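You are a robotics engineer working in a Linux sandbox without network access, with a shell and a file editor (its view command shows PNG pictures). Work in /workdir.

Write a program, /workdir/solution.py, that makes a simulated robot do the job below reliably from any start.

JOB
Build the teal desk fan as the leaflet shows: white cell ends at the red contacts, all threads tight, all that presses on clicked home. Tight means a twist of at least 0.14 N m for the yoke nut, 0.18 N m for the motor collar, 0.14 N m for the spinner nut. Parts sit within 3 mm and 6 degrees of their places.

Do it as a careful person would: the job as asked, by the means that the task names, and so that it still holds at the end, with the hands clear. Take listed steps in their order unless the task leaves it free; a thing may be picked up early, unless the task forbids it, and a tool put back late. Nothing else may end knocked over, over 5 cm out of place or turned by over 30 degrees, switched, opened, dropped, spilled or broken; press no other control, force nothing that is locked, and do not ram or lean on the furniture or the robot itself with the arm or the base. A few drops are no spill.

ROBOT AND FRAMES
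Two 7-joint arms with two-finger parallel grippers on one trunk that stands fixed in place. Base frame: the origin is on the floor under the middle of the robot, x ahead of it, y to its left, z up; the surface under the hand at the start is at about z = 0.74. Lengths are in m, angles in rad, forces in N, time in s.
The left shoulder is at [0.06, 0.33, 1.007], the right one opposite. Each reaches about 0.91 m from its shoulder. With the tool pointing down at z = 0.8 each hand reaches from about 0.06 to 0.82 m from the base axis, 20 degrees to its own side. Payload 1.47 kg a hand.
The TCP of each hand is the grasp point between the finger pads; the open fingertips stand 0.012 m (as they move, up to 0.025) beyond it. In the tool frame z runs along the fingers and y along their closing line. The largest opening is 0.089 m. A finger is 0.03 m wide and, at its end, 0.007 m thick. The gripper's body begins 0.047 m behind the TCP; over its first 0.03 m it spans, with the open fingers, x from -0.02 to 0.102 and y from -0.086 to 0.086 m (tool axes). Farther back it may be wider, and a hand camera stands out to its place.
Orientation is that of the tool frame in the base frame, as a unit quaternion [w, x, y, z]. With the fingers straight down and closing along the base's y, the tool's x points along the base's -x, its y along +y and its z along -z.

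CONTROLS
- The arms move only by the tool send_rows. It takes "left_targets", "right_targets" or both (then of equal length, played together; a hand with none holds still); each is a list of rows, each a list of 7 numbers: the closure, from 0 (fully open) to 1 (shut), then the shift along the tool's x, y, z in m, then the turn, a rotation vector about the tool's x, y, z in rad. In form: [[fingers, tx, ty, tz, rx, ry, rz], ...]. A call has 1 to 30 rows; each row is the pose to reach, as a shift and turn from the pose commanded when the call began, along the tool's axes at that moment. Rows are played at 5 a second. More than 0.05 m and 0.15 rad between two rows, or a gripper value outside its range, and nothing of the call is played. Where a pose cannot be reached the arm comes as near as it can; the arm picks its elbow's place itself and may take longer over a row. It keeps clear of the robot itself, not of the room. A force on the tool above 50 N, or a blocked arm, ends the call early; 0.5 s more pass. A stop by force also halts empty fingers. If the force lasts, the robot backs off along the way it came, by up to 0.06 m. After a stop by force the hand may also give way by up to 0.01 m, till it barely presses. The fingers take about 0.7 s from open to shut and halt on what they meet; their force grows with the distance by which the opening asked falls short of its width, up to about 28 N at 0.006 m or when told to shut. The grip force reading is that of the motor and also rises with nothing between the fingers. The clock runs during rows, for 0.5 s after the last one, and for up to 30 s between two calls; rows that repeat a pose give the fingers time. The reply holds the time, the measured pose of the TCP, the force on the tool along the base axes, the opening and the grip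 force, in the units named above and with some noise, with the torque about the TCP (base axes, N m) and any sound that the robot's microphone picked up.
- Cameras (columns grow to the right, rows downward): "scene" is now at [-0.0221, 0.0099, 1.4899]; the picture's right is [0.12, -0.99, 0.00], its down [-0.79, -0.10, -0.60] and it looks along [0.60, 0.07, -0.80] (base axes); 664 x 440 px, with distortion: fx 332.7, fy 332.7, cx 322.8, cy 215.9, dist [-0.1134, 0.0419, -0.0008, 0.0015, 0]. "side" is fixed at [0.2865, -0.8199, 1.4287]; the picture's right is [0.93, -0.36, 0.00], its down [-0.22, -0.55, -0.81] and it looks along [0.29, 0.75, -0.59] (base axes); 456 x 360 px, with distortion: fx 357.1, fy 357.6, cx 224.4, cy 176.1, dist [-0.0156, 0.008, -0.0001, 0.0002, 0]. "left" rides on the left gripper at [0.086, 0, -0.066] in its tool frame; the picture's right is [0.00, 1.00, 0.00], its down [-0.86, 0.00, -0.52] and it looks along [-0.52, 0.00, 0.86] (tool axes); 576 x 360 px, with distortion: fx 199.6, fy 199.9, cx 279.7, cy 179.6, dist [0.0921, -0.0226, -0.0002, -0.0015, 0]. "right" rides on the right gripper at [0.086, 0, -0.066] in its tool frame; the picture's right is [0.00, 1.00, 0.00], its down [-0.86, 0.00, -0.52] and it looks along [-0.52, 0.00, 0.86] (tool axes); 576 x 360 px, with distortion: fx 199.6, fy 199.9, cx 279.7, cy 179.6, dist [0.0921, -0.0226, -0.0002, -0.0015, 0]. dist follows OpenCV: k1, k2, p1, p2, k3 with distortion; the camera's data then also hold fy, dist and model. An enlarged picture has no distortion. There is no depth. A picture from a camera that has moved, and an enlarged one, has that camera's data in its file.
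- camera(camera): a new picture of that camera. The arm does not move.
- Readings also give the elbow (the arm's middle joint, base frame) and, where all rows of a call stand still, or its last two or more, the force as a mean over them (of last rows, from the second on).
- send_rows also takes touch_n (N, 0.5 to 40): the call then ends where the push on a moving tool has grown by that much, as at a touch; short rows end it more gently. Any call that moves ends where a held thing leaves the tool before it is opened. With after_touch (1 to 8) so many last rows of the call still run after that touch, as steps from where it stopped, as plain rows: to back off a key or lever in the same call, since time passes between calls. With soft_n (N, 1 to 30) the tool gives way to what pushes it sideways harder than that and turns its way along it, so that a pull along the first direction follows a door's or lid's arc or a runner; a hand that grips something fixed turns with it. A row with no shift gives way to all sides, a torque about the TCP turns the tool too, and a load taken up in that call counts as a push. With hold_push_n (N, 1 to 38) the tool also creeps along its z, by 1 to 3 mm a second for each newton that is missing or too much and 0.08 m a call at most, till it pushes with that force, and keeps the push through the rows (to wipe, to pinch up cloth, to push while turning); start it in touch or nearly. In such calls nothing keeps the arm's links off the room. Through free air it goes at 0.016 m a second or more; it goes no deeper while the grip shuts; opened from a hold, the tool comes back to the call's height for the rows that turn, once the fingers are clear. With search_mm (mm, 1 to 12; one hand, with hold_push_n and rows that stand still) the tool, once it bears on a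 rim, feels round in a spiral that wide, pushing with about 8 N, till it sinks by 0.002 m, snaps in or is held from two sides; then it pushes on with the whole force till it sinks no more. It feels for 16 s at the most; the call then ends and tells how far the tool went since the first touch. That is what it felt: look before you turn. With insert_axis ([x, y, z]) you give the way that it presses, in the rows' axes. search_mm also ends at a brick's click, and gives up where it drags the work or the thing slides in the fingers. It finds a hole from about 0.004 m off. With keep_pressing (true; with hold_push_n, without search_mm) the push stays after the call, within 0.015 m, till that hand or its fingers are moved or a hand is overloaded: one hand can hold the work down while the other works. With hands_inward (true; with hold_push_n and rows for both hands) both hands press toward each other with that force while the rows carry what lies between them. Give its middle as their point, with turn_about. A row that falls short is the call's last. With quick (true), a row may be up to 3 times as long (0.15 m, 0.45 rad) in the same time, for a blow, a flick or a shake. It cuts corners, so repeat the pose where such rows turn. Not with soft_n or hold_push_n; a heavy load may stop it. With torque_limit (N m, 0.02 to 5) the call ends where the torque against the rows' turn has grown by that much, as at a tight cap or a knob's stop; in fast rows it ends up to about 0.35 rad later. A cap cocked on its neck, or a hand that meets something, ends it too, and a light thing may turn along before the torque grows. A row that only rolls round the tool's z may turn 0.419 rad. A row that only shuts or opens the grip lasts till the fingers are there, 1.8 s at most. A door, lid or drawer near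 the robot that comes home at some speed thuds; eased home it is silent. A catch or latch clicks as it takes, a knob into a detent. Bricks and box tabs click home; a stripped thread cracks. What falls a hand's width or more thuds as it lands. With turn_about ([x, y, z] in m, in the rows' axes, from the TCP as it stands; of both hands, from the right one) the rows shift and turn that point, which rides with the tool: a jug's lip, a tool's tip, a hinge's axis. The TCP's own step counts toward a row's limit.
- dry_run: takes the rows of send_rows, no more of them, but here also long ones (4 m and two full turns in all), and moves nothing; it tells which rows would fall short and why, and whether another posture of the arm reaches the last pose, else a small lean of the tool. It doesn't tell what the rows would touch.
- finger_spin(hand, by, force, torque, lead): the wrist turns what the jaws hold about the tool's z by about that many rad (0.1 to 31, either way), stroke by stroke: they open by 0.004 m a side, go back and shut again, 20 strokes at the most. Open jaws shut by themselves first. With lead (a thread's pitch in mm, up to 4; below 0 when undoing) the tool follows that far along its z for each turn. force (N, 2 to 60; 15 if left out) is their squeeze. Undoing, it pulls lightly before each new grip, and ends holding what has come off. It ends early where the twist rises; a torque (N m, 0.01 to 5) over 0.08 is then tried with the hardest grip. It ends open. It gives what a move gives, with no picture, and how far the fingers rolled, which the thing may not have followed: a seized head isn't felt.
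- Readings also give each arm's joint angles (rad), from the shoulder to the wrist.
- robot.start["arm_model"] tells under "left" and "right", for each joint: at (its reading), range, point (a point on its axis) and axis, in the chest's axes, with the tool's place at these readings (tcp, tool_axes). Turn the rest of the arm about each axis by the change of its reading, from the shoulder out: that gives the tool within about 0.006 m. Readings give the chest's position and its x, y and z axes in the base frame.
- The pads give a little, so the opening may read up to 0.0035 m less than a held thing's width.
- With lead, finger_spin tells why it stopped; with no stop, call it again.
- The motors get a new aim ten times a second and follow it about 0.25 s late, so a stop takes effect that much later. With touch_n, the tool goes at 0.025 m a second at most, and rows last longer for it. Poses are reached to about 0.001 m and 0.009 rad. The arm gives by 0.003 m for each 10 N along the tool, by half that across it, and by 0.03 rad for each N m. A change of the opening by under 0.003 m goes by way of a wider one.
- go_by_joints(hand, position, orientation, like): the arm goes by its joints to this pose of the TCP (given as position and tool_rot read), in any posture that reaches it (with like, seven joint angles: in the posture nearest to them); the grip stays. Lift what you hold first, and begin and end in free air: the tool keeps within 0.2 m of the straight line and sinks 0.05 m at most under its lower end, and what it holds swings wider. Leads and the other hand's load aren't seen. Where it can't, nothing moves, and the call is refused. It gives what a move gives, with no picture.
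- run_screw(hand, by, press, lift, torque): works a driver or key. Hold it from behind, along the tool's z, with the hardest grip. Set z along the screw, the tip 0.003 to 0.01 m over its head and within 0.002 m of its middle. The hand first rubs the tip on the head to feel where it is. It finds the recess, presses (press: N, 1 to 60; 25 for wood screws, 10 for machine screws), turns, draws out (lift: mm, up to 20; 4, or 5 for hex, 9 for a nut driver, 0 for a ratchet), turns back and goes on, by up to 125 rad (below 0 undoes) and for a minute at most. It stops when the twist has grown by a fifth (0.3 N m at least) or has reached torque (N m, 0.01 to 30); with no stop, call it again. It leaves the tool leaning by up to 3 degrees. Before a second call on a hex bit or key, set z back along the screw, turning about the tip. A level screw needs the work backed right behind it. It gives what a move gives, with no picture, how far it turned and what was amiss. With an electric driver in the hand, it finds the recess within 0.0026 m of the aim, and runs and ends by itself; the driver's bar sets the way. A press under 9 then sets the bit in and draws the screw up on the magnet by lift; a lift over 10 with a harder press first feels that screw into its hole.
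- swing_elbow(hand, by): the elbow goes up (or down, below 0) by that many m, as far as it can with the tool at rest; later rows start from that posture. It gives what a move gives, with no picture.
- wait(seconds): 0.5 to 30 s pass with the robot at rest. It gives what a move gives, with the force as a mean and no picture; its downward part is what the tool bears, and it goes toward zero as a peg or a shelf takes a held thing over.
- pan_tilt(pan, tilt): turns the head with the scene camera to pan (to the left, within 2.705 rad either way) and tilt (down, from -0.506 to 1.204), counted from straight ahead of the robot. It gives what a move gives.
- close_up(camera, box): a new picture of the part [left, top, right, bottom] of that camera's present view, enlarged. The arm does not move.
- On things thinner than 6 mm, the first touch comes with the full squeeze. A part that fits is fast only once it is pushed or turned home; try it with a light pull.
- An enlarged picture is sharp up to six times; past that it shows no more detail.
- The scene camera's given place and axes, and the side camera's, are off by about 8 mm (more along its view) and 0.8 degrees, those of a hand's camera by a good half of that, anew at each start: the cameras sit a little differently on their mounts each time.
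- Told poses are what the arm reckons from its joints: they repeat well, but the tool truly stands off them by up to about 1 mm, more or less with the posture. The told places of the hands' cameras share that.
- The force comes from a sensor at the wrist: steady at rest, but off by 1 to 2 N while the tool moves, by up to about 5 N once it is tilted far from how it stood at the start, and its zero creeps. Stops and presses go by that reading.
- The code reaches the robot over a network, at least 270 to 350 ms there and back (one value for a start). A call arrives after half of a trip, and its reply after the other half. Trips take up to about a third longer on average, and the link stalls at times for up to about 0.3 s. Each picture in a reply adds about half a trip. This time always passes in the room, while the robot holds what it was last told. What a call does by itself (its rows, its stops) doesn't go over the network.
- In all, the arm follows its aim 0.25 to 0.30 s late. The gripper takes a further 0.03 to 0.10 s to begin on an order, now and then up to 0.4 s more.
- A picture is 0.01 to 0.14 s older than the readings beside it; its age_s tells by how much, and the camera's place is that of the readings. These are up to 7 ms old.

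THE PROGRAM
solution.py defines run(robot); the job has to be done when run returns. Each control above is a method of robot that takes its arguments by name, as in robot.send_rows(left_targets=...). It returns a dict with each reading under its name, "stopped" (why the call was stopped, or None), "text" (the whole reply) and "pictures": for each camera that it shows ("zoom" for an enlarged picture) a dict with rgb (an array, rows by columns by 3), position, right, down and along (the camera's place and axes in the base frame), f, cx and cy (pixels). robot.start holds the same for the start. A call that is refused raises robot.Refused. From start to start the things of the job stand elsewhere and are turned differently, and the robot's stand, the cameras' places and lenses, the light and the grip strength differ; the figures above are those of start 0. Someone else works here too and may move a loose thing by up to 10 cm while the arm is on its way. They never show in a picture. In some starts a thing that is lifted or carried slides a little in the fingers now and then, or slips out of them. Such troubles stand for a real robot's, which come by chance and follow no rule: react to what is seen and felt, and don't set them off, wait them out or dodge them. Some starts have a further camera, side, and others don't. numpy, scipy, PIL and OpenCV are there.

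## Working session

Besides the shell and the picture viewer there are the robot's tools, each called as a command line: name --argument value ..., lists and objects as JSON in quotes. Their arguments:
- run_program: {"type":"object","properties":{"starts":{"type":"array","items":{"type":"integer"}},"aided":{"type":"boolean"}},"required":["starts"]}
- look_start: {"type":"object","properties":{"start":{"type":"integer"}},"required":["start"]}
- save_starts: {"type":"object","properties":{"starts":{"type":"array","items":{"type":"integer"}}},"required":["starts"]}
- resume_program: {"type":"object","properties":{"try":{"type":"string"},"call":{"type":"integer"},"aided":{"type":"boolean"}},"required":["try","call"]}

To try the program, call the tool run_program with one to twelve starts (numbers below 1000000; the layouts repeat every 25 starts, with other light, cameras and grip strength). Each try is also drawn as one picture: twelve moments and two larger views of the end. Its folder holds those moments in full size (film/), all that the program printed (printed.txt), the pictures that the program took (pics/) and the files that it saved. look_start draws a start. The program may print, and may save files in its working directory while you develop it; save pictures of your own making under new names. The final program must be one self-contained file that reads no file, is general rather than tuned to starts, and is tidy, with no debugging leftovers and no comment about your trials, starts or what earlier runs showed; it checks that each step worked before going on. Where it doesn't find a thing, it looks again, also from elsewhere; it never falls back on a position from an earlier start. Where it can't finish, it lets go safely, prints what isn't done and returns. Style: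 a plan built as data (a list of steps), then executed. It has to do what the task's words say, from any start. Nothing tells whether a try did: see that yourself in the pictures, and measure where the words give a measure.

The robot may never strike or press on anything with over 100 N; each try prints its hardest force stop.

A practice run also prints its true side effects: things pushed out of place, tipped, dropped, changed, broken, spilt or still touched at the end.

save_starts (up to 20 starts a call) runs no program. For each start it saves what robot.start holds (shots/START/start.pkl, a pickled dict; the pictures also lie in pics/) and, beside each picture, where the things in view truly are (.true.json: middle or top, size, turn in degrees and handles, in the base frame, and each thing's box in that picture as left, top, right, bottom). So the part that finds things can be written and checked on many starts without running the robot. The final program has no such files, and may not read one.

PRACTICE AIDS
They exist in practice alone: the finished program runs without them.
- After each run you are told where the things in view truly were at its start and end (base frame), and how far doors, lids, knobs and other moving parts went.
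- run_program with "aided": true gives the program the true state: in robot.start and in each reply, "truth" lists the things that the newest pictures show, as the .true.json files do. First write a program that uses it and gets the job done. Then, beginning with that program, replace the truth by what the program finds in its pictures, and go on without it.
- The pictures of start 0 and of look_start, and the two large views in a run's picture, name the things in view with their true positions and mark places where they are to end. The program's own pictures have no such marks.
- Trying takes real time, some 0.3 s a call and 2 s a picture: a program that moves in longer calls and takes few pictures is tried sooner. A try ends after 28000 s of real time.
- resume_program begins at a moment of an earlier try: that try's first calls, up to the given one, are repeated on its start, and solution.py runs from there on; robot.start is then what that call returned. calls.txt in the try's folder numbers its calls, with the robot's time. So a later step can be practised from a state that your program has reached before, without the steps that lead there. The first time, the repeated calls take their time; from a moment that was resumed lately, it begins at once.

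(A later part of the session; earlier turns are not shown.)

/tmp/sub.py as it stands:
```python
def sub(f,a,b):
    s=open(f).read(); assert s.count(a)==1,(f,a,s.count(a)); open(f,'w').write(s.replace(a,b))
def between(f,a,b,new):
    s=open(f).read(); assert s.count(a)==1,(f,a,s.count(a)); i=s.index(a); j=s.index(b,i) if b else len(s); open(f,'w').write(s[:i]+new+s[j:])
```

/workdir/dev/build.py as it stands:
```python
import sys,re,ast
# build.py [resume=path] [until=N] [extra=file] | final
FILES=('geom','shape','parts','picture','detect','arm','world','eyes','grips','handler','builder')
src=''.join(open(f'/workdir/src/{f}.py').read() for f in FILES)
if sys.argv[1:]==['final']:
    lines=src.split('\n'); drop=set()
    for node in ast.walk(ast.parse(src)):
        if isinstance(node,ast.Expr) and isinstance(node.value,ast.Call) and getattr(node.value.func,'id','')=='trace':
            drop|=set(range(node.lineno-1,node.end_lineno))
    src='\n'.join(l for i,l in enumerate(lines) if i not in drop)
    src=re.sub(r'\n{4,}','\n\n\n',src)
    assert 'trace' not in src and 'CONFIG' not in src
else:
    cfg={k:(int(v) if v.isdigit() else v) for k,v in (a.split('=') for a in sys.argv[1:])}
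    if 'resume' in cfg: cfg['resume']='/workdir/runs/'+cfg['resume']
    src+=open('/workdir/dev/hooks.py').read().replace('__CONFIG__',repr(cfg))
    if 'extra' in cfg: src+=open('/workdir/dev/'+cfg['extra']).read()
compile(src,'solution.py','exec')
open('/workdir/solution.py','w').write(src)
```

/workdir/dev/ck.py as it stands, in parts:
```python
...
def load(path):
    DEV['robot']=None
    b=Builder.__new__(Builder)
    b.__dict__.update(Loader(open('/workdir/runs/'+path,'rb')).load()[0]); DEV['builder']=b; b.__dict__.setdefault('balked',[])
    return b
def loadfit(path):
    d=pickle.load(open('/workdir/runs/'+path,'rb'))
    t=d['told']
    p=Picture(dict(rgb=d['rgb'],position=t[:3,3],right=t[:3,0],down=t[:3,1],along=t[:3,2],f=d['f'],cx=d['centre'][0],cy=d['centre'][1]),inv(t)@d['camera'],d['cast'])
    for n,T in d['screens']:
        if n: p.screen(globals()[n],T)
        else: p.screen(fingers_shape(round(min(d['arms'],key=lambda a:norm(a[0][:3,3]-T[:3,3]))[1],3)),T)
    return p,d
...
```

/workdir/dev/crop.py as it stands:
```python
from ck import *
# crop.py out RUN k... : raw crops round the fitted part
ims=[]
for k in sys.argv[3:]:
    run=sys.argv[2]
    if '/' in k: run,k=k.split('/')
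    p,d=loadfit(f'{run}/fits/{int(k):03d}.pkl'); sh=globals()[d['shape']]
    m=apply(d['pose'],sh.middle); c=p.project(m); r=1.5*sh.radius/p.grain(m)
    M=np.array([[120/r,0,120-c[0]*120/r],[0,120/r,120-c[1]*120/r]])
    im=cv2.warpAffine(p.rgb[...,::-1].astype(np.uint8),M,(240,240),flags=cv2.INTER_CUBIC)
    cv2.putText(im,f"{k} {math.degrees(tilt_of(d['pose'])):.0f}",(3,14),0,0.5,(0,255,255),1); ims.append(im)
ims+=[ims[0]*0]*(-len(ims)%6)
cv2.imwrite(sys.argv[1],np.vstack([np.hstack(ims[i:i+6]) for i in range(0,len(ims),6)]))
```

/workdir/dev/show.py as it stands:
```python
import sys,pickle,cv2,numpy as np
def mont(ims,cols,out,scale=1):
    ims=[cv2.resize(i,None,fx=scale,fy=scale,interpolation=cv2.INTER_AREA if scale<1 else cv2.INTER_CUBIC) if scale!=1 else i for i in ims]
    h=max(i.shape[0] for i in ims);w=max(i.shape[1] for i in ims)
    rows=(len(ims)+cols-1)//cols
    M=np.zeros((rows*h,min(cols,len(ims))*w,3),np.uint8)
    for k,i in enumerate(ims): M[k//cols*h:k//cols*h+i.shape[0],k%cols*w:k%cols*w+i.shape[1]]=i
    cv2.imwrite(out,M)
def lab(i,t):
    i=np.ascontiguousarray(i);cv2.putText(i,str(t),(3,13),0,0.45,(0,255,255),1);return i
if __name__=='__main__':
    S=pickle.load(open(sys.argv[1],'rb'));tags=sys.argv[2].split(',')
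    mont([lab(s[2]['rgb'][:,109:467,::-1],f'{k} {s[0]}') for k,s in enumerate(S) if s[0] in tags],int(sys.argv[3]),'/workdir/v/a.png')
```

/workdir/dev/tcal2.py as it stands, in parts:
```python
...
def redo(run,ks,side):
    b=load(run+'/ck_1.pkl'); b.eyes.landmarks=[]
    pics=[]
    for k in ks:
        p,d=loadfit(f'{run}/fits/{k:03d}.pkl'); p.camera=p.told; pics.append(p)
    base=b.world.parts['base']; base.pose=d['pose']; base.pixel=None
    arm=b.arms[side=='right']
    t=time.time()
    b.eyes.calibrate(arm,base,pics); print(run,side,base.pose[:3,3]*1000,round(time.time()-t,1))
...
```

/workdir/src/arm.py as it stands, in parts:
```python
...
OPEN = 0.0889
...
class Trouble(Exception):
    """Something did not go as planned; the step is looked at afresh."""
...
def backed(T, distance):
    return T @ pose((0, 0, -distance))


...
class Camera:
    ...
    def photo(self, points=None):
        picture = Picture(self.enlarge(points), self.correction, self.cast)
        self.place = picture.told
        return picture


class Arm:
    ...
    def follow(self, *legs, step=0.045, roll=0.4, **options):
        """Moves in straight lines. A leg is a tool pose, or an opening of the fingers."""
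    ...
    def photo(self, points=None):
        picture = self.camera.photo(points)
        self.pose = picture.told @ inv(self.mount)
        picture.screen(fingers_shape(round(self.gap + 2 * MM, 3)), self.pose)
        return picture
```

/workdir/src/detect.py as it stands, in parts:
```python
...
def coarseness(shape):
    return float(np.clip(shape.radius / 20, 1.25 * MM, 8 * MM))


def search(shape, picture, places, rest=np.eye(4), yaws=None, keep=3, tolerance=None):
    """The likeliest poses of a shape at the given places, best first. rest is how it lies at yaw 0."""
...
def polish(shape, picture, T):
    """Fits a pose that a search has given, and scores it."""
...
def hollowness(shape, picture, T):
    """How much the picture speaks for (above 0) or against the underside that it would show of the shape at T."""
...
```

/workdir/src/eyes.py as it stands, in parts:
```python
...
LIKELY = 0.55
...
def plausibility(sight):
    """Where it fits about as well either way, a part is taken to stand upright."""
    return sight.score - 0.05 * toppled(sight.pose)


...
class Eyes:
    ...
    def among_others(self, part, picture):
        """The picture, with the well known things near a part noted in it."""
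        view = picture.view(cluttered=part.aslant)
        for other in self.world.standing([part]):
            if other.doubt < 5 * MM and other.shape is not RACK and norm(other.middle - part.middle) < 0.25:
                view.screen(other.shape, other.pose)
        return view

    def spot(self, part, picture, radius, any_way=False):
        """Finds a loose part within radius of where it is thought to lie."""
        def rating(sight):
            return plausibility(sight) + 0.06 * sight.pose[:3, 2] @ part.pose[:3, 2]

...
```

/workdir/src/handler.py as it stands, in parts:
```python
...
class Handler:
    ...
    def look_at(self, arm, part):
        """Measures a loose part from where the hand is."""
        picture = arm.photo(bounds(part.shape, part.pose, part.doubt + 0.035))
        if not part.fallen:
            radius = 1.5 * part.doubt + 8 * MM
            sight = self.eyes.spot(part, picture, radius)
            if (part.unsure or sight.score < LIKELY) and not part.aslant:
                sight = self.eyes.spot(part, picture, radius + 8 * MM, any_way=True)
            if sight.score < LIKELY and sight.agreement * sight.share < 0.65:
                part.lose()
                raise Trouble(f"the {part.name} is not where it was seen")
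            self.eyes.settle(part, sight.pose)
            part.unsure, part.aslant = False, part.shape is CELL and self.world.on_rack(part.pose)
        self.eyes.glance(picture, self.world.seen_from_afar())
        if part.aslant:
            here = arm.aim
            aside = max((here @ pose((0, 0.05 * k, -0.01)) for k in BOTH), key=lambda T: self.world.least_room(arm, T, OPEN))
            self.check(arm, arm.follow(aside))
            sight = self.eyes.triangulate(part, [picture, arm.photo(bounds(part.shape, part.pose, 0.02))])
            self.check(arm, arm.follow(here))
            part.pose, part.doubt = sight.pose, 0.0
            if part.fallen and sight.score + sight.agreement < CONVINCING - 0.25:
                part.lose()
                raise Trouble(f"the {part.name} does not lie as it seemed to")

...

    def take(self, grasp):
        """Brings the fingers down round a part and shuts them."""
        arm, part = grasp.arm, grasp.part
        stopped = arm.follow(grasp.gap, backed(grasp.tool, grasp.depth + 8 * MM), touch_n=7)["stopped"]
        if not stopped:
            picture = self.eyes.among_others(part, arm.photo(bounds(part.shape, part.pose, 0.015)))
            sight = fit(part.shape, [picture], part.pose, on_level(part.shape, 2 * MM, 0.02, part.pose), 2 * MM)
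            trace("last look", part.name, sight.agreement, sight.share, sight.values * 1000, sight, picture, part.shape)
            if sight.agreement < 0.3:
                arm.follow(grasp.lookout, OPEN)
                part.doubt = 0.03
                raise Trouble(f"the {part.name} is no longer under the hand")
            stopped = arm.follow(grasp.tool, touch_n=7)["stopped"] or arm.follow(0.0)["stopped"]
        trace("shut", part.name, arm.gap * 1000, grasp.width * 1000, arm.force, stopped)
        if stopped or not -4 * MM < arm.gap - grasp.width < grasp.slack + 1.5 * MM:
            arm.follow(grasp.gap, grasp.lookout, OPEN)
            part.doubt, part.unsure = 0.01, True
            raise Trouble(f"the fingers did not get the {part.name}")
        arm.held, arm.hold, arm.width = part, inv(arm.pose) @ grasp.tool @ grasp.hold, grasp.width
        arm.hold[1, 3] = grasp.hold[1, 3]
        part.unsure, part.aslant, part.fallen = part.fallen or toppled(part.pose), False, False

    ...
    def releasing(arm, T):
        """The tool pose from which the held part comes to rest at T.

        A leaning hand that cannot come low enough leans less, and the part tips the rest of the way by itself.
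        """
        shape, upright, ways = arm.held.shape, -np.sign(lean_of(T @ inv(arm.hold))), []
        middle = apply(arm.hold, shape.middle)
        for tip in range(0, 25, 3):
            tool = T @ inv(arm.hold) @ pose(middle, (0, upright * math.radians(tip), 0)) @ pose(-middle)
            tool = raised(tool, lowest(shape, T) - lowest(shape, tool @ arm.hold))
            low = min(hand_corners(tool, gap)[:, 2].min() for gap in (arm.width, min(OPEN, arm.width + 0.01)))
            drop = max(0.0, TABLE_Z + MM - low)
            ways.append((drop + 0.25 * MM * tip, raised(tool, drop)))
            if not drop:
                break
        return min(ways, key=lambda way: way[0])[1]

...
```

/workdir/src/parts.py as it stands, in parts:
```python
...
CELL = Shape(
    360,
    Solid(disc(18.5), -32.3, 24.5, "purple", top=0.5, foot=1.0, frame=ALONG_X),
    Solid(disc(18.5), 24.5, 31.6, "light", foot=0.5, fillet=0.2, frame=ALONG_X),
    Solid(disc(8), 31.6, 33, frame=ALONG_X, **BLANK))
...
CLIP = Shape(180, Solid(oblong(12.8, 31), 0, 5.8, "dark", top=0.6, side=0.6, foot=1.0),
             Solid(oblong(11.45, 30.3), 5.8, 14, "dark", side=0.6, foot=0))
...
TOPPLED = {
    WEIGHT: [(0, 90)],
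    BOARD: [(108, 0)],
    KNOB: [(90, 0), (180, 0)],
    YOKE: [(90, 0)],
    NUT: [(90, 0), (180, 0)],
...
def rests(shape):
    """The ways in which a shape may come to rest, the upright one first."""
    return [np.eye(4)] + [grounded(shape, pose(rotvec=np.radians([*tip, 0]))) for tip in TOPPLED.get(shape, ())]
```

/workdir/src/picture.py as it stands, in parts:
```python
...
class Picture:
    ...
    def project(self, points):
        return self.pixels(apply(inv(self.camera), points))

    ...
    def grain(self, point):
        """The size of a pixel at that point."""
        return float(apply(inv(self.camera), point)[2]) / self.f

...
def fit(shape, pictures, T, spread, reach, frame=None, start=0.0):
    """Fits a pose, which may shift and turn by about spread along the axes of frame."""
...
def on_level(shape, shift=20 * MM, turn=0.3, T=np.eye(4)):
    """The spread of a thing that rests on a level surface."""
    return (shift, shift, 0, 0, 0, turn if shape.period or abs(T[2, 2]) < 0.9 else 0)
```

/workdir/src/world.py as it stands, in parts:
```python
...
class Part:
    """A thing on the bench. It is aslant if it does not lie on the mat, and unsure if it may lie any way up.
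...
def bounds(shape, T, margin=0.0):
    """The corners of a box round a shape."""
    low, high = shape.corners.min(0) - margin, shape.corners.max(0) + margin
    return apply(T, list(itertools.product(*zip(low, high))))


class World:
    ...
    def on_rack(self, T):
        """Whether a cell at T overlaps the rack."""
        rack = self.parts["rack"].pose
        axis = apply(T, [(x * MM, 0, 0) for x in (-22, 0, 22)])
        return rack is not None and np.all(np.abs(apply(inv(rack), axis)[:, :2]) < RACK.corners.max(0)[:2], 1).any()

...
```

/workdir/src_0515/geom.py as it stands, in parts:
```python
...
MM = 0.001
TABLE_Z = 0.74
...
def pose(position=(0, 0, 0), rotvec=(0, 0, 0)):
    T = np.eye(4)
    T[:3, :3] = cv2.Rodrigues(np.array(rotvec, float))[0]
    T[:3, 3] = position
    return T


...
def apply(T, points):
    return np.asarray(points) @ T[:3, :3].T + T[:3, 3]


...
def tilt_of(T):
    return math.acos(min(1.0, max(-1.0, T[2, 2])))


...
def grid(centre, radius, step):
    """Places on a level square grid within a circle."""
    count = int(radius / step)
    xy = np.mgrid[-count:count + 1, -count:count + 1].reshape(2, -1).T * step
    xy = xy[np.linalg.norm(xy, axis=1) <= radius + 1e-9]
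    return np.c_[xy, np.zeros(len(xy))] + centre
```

View /tmp/m.png

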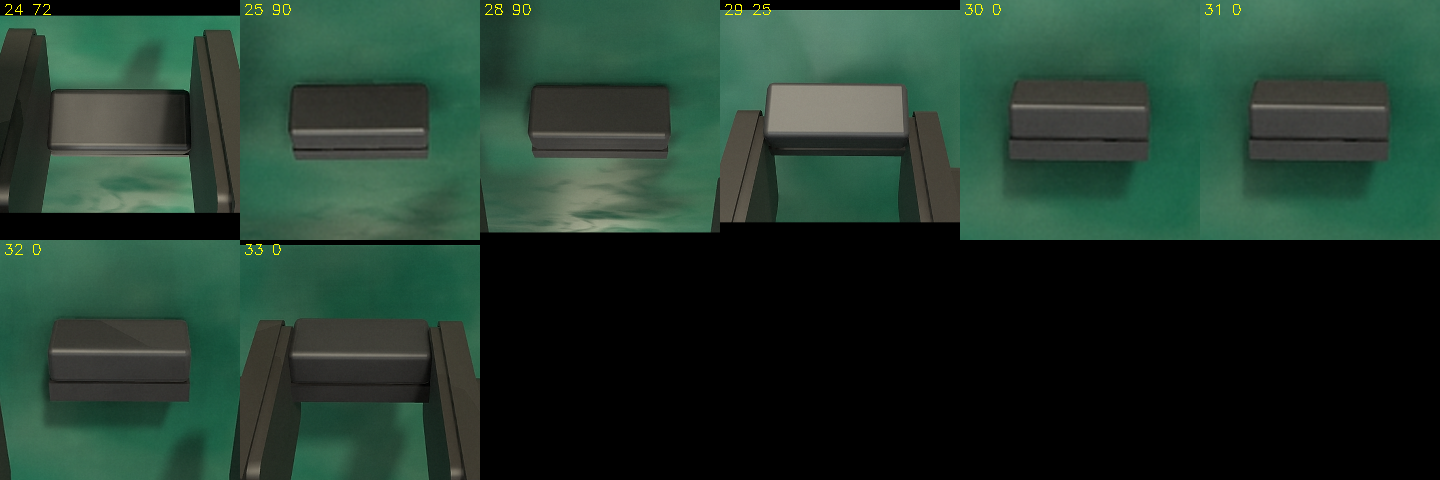

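```bash
cd /workdir/dev; cat > tclip.py <<'EOF'
from ck import *
import glob
# every picture of a clip with a known attitude
cases=[('032_start95',k,'side') for k in (25,28,30,32)]+[('032_start95',k,'up') for k in (22,23)]
cases+=[('031_start93',k,'?') for k in (42,44,46,48,50,52,53)]+[('031_start95',k,'?') for k in (28,30,32,34,36,44)]
for f in sorted(glob.glob('/workdir/runs/032_start93/fits/*spot_clip1.jpg'))+sorted(glob.glob('/workdir/runs/029_start7[57]/fits/*_spot_clip?.jpg'))[-6:]:
    cases.append((f.split('/')[3],int(f.split('/')[-1][:3]),'?'))
ims=[]
for run,k,lab_ in cases:
    p,d=loadfit(f'{run}/fits/{k:03d}.pkl')
    if d['shape']!='CLIP': continue
    c=apply(d['pose'],CLIP.middle); c0=np.r_[c[:2],TABLE_Z]
    out=[]
    for rest in rests(CLIP):
        ss=[polish(CLIP,p,T) for T in search(CLIP,p,grid(c0,0.012,1.5*coarseness(CLIP)),rest,keep=3)]
        s=max(ss,key=lambda s:s.score); out.append('%.2f/%.2f/%+.2f'%(s.score,s.agreement,hollowness(CLIP,p,s.pose)))
    print(run,k,lab_,'was',round(math.degrees(tilt_of(d['pose']))),out)
    r=1.5*CLIP.radius/p.grain(c); q=p.project(c)
    im=cv2.warpAffine(p.rgb[...,::-1].astype(np.uint8),np.array([[90/r,0,90-q[0]*90/r],[0,90/r,90-q[1]*90/r]]),(180,180),flags=cv2.INTER_CUBIC)
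    cv2.putText(im,f"{run[-2:]} {k}",(3,14),0,0.5,(0,255,255),1); ims.append(im)
ims+=[ims[0]*0]*(-len(ims)%8)
cv2.imwrite('/tmp/m.png',np.vstack([np.hstack(ims[i:i+8]) for i in range(0,len(ims),8)]))
EOF
python tclip.py
```

```text
032_start95 25 side was 90 ['0.78/0.60/+0.00', '0.96/0.91/-0.30', '0.49/0.39/-0.30', '0.75/0.61/-0.08']
032_start95 28 side was 90 ['0.75/0.38/+0.00', '0.94/0.80/+0.00', '0.46/0.31/-0.30', '0.76/0.43/-0.18']
032_start95 30 side was 0 ['0.83/0.58/+0.00', '0.89/0.69/-0.30', '0.45/0.27/+0.00', '0.88/0.70/-0.27']
032_start95 32 side was 0 ['0.84/0.55/+0.00', '0.97/0.94/+0.00', '0.40/0.21/-0.15', '0.88/0.66/-0.30']
032_start95 22 up was 0 ['0.93/0.83/+0.00', '0.77/0.46/-0.18', '0.46/0.29/-0.19', '0.87/0.59/-0.30']
032_start95 23 up was 0 ['0.80/0.65/+0.00', '0.63/0.30/+0.00', '0.47/0.21/+0.00', '0.75/0.40/-0.30']
031_start93 42 ? was 0 ['0.92/0.77/+0.00', '0.86/0.50/-0.21', '0.45/0.30/+0.00', '0.86/0.67/-0.30']
031_start93 44 ? was 90 ['0.90/0.74/+0.00', '0.80/0.57/+0.00', '0.35/0.26/-0.25', '0.93/0.87/+0.09']
031_start93 46 ? was 90 ['0.87/0.63/+0.00', '0.72/0.50/+0.00', '0.78/0.53/+0.00', '0.80/0.54/+0.38']
031_start93 48 ? was 90 ['0.87/0.62/+0.00', '0.86/0.65/+0.00', '0.56/0.44/+0.00', '0.90/0.65/+0.32']
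031_start93 50 ? was 90 ['0.91/0.74/+0.00', '0.91/0.74/-0.30', '0.43/0.23/+0.00', '0.92/0.78/+0.25']
031_start93 52 ? was 90 ['0.90/0.76/+0.00', '0.82/0.51/+0.00', '0.43/0.26/-0.10', '0.92/0.84/+0.04']
031_start93 53 ? was 90 ['0.89/0.64/+0.00', '0.81/0.50/+0.00', '0.36/0.13/+0.00', '0.87/0.56/-0.15']
031_start95 28 ? was 0 ['0.77/0.83/+0.00', '0.71/0.44/-0.26', '0.43/0.42/-0.23', '0.72/0.66/+0.00']
031_start95 30 ? was 90 ['0.81/0.50/+0.00', '0.87/0.63/+0.12', '0.43/0.21/+0.00', '0.86/0.50/-0.30']
031_start95 32 ? was 90 ['0.81/0.60/+0.00', '0.86/0.78/+0.00', '0.68/0.46/+0.00', '0.84/0.73/-0.29']
031_start95 34 ? was 90 ['0.82/0.54/+0.00', '0.90/0.77/+0.00', '0.54/0.38/+0.00', '0.89/0.62/-0.30']
031_start95 36 ? was 90 ['0.87/0.74/+0.00', '0.94/0.86/-0.30', '0.51/0.38/-0.22', '0.80/0.57/-0.30']
031_start95 44 ? was 90 ['0.81/0.54/+0.00', '0.88/0.64/-0.05', '0.38/0.20/+0.00', '0.79/0.48/-0.30']
032_start93 16 ? was 0 ['0.37/0.41/+0.00', '0.38/0.94/-0.21', '0.32/0.45/+0.10', '0.36/0.59/-0.30']
032_start93 34 ? was 0 ['0.83/0.74/+0.00', '0.81/0.81/-0.22', '0.32/0.21/-0.09', '0.84/0.87/-0.30']
032_start93 46 ? was 0 ['0.87/0.77/+0.00', '0.82/0.53/-0.21', '0.41/0.25/+0.00', '0.83/0.69/-0.30']
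032_start93 51 ? was 90 ['0.91/0.82/+0.00', '0.87/0.70/+0.00', '0.42/0.29/-0.30', '0.90/0.79/+0.13']
032_start93 52 ? was 180 ['0.91/0.82/+0.00', '0.87/0.70/+0.00', '0.48/0.35/-0.30', '0.90/0.79/+0.12']
032_start93 53 ? was 180 ['0.81/0.52/+0.00', '0.78/0.49/-0.23', '0.46/0.28/-0.23', '0.84/0.56/+0.38']
032_start93 56 ? was 90 ['0.83/0.47/+0.00', '0.90/0.69/+0.00', '0.58/0.41/-0.25', '0.90/0.63/-0.30']
032_start93 57 ? was 90 ['0.83/0.47/+0.00', '0.90/0.69/+0.00', '0.58/0.41/-0.25', '0.90/0.63/-0.30']
032_start93 60 ? was 0 ['0.87/0.64/+0.00', '0.77/0.52/-0.22', '0.48/0.31/-0.25', '0.91/0.74/-0.30']
032_start93 61 ? was 0 ['0.87/0.64/+0.00', '0.77/0.52/-0.22', '0.48/0.31/-0.25', '0.91/0.74/-0.30']
029_start77 7 ? was 0 ['0.82/0.82/+0.00', '0.70/0.64/+0.00', '0.48/0.46/-0.21', '0.81/0.79/-0.30']
029_start77 83 ? was 0 ['0.20/0.00/+0.00', '0.19/0.04/+0.00', '0.18/0.00/-0.19', '0.19/0.05/-0.30']
029_start77 90 ? was 0 ['0.39/0.75/+0.00', '0.37/0.48/-0.17', '0.41/0.72/-0.26', '0.36/0.37/-0.25']
029_start77 105 ? was 0 ['0.93/0.83/+0.00', '0.85/0.68/-0.29', '0.43/0.21/-0.30', '0.93/0.80/-0.30']
029_start77 110 ? was 0 ['0.85/0.77/+0.00', '0.62/0.31/+0.00', '0.62/0.50/-0.11', '0.75/0.62/-0.30']
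029_start77 113 ? was 0 ['0.95/0.87/+0.00', '0.78/0.47/-0.30', '0.45/0.26/+0.00', '0.89/0.66/-0.30']
```

View /tmp/m.png

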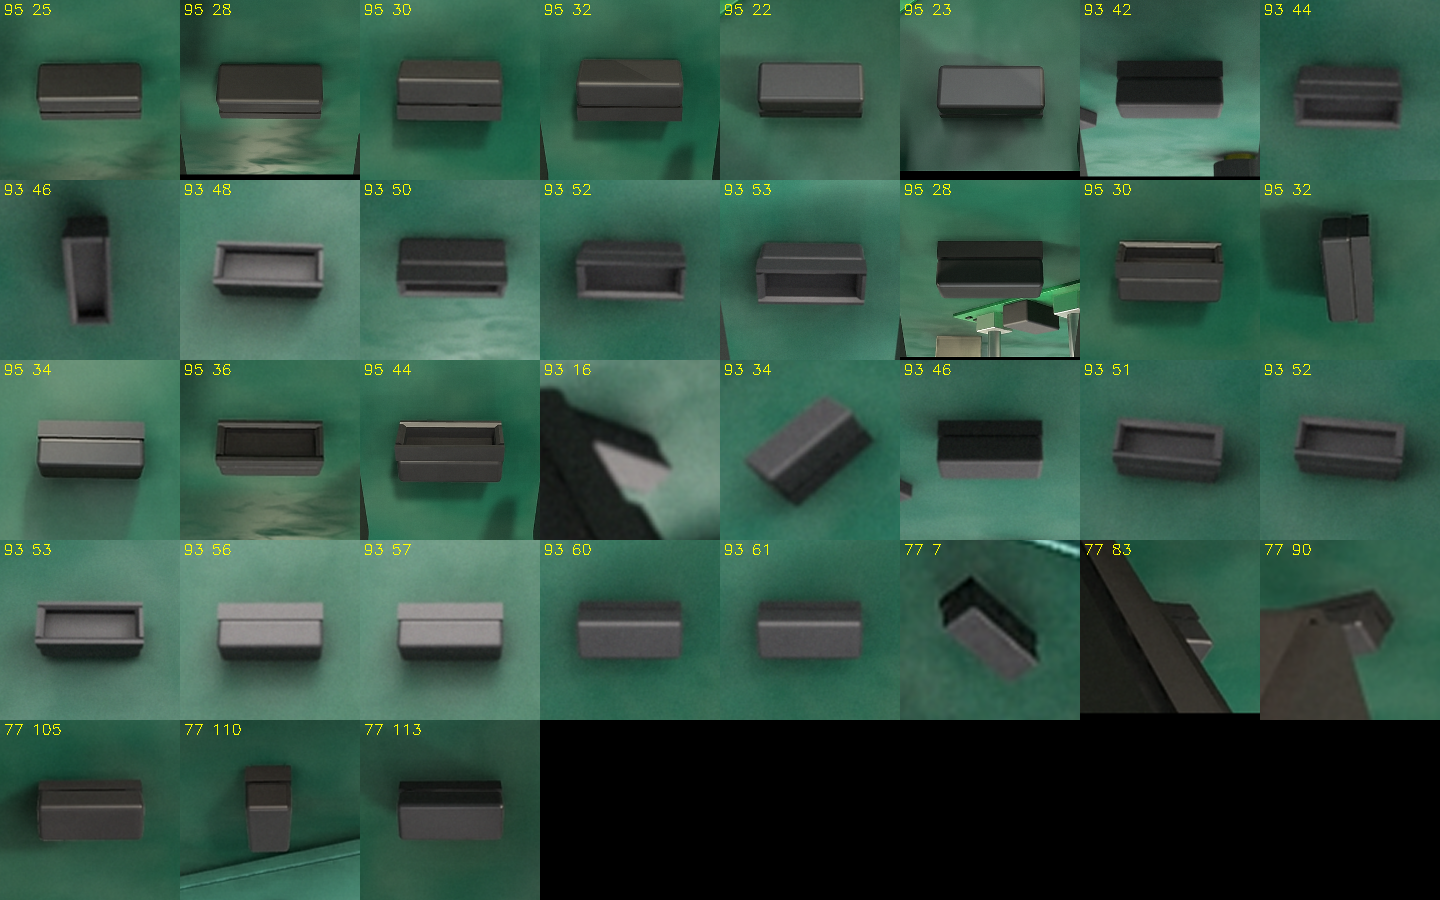

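```bash
cd /workdir/src; cat > /tmp/e3.py <<'EOF'
from sub import *
sub('handler.py','''            part.unsure, part.aslant = False, part.shape is CELL and self.world.on_rack(part.pose)
''','''            part.aslant = part.shape is CELL and self.world.on_rack(part.pose)
''')
between('handler.py','''    def take(self, grasp):''','''        trace("shut"''','''    def last_look(self, grasp):
        """Draws back and raises Trouble unless the part lies between the fingers as it is thought to."""
        arm, part = grasp.arm, grasp.part
        picture = arm.photo(bounds(part.shape, part.pose, 0.015))
        view = self.eyes.among_others(part, picture)
        sight = fit(part.shape, [view], part.pose, on_level(part.shape, 2 * MM, 0.02, part.pose), 2 * MM)
        trace("last look", part.name, sight.agreement, sight.share, sight.values * 1000, sight, view, part.shape)
        same = sight.agreement > 0.3
        if part.unsure and not part.aslant:
            other = self.eyes.spot(part, picture, 0.01, any_way=True)
            if other.score > LIKELY and other.pose[:3, 2] @ part.pose[:3, 2] < 0.9:
                part.pose, same = other.pose, False
        if not same:
            arm.follow(grasp.lookout, OPEN)
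            part.doubt = 0.03
            raise Trouble(f"the {part.name} is no longer under the hand as it seemed to be")

    def take(self, grasp):
        """Brings the fingers down round a part and shuts them."""
        arm, part = grasp.arm, grasp.part
        stopped = arm.follow(grasp.gap, backed(grasp.tool, grasp.depth + 8 * MM), touch_n=7)["stopped"]
        if not stopped:
            self.last_look(grasp)
            stopped = arm.follow(grasp.tool, touch_n=7)["stopped"] or arm.follow(0.0)["stopped"]
''')
sub('handler.py','drop + 0.25 * MM * tip,','drop + 0.02 * MM * tip ** 2,')
sub('eyes.py','return plausibility(sight) + 0.06 * sight.pose','return plausibility(sight) + 0.2 * sight.agreement + 0.06 * sight.pose')
EOF
PYTHONPATH=../dev python /tmp/e3.py; cd ../dev; cat > tlast.py <<'EOF'
from ck import *
import glob
# replay the any-way check on all last looks of the flip runs
b=load('032_start95/ck_2.pkl'); 
for part in b.world.parts.values(): part.pose=None
def trace(*a): pass
for f in sorted(glob.glob('/workdir/runs/032_*/fits/*last look*.jpg')):
    run,k=f.split('/')[3],int(f.split('/')[-1][:3])
    p,d=loadfit(f'{run}/fits/{k:03d}.pkl'); sh=globals()[d['shape']]
    if sh not in TOPPLED: continue
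    part=Part('x',sh,d['pose'])
    s=b.eyes.spot(part,p,0.01,True)
    c=s.pose[:3,2]@part.pose[:3,2]
    print(run[-2:],k,d['shape'],round(math.degrees(tilt_of(part.pose))),*(['->',round(math.degrees(tilt_of(s.pose))),'%.2f'%c,'%.2f'%s.score,'CHANGE'] if c<0.9 else []),end='; ')
EOF
python tlast.py
```

```text
spot x 0.962
93 21 NUT 0; spot x 0.975
93 24 NUT 0; spot x 0.974
93 29 NUT 90; spot x 0.864
93 35 NUT 180; spot x 0.848
93 39 NUT 90; spot x 0.925
93 44 NUT 0; spot x 0.937
93 49 CLIP 0; spot x 0.822
93 54 CLIP 180; spot x 0.893
93 58 CLIP 90; spot x 0.923
93 62 CLIP 0; spot x 0.943
93 66 WEIGHT 0; spot x 0.907
93 70 WEIGHT 90; spot x 0.939
93 74 WEIGHT 0; spot x 0.953
93 77 COLLAR 0; spot x 0.787
93 83 COLLAR 90; spot x 0.882
93 88 COLLAR 180; spot x 0.865
93 93 COLLAR 90; spot x 0.943
93 98 COLLAR 0; spot x 0.926
93 101 MOTOR 0; spot x 0.869
93 105 MOTOR 90; spot x 0.941
93 109 MOTOR 0; spot x 0.933
94 44 YOKE 0; spot x 0.93
94 47 SPINNER 0; spot x 0.875
94 51 SPINNER 90; spot x 0.864
94 55 SPINNER 180; spot x 0.85
94 60 SPINNER 0 -> 90 0.00 0.85 CHANGE; spot x 0.882
94 64 SPINNER 90; spot x 0.89
94 68 SPINNER 0; spot x 0.938
94 71 CAP 0; spot x 0.819
94 75 CAP 90; spot x 0.793
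94 79 CAP 180; spot x 0.856
94 84 CAP 90; spot x 0.985
94 88 CAP 0; spot x 0.982
94 91 KNOB 0; spot x 0.855
94 95 KNOB 90; spot x 0.945
94 99 KNOB 180; spot x 0.864
94 103 KNOB 90; spot x 0.931
94 107 KNOB 0; spot x 0.95
94 110 BOARD 0; spot x 0.95
94 115 BOARD 0; spot x 0.969
94 118 NUT 0; spot x 0.827
94 125 NUT 90; spot x 0.916
94 129 NUT 0; spot x 0.795
95 23 CLIP 0; spot x 0.972
95 28 CLIP 90; spot x 0.974
95 32 CLIP 0 -> 90 0.00 0.97 CHANGE; spot x 0.881
95 36 COLLAR 0; spot x 0.839
95 42 COLLAR 90; spot x 0.893
95 46 COLLAR 0; spot x 0.824
95 49 CAP 0; spot x 0.794
95 56 CAP 90; spot x 0.791
95 60 CAP 90; spot x 0.98
95 64 CAP 0; spot x 0.932
95 67 KNOB 0; spot x 0.901
95 71 KNOB 90; spot x 0.818
95 75 KNOB 0; spot x 0.818
95 78 SPINNER 0; spot x 0.848
95 83 SPINNER 0 -> 90 -0.00 0.85 CHANGE; spot x 0.635
95 86 SPINNER 0; spot x 0.86
95 88 SPINNER 0 -> 90 -0.00 0.86 CHANGE; spot x 0.78
95 91 YOKE 0; spot x 0.791
95 95 YOKE 90; spot x 0.944
95 99 YOKE 0; 
```

```bash
cd /workdir/dev; python crop.py /tmp/m.png 032_start94 56 57 58 60 63 64 032_start95/79 032_start95/81 032_start95/83 032_start95/85 032_start95/86 032_start95/87 032_start95/88 032_start95/89 110 115; grep -E "board" ../runs/032_start94/log.txt | cut -c1-200
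```

```text
[10 9s] seen board 0.94 
[84 228s] spot board 0.95 #40
[360 691s] === FLIP board 1 
[363 697s] spot board 0.96 #109
[365 700s] last look board 0.81 1.00 [-0.14  0.24  0.    0.    0.   -1.76] #110
[367 704s] shut board 55.90 75.80 [1.1 0.2 3. ] None 
[368 706s] TROUBLE Trouble('the fingers did not get the board') 
[368 706s] === RIGHT board 
[372 712s] spot board 0.97 #111
[372 712s] spot board 0.97 #112
[374 716s] last look board 0.79 1.00 [-0.3   0.12  0.    0.    0.   -0.18] #115
[376 720s] shut board 49.90 49.70 [ 0.4  0.1 -0.3] None 
[379 724s] held board firm 0.64 0.72 0.71 0.74 [ 0.09  1.17 -0.36  0.44 -0.39 -0.93] #116
[383 730s] RIGHTED board 
```

View /tmp/m.png

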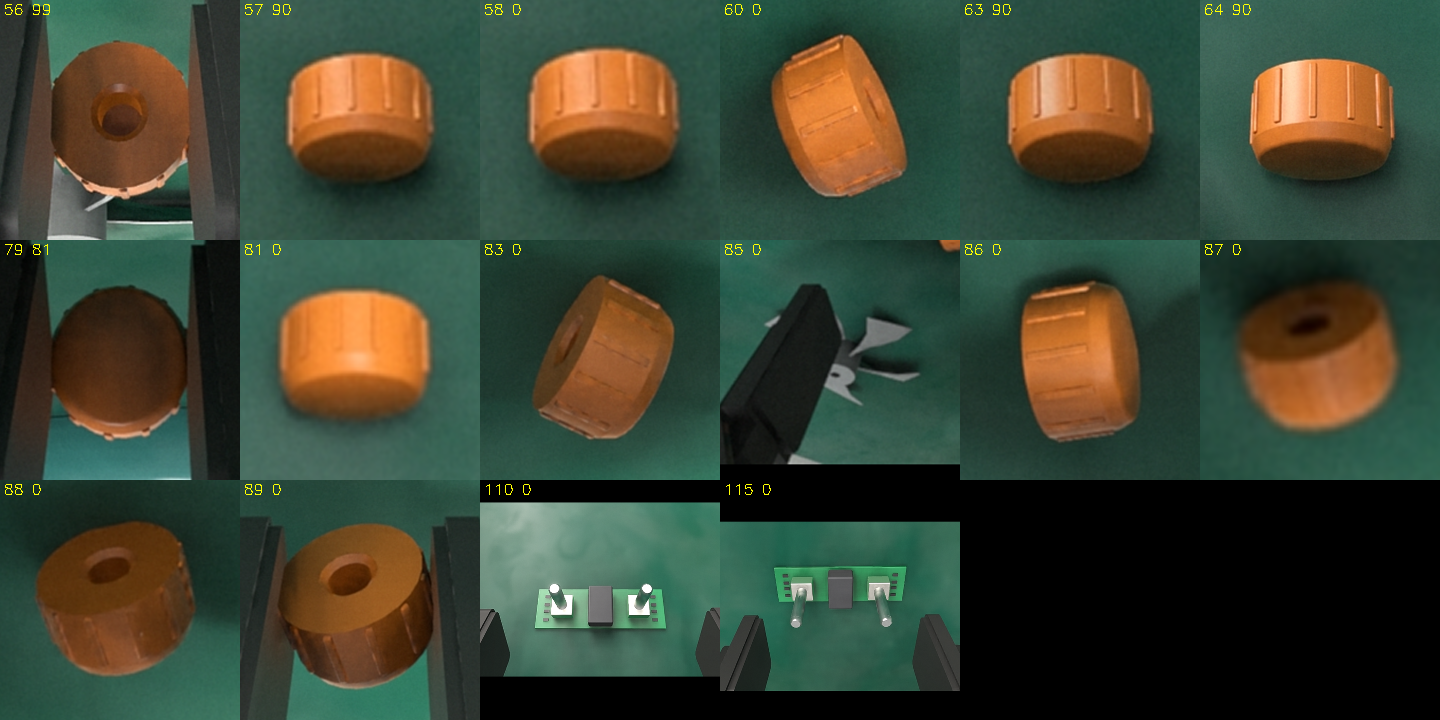

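```bash
cd /workdir/dev; python build.py; cp -r ../src ../src_0815
```

```text
(no output)
```

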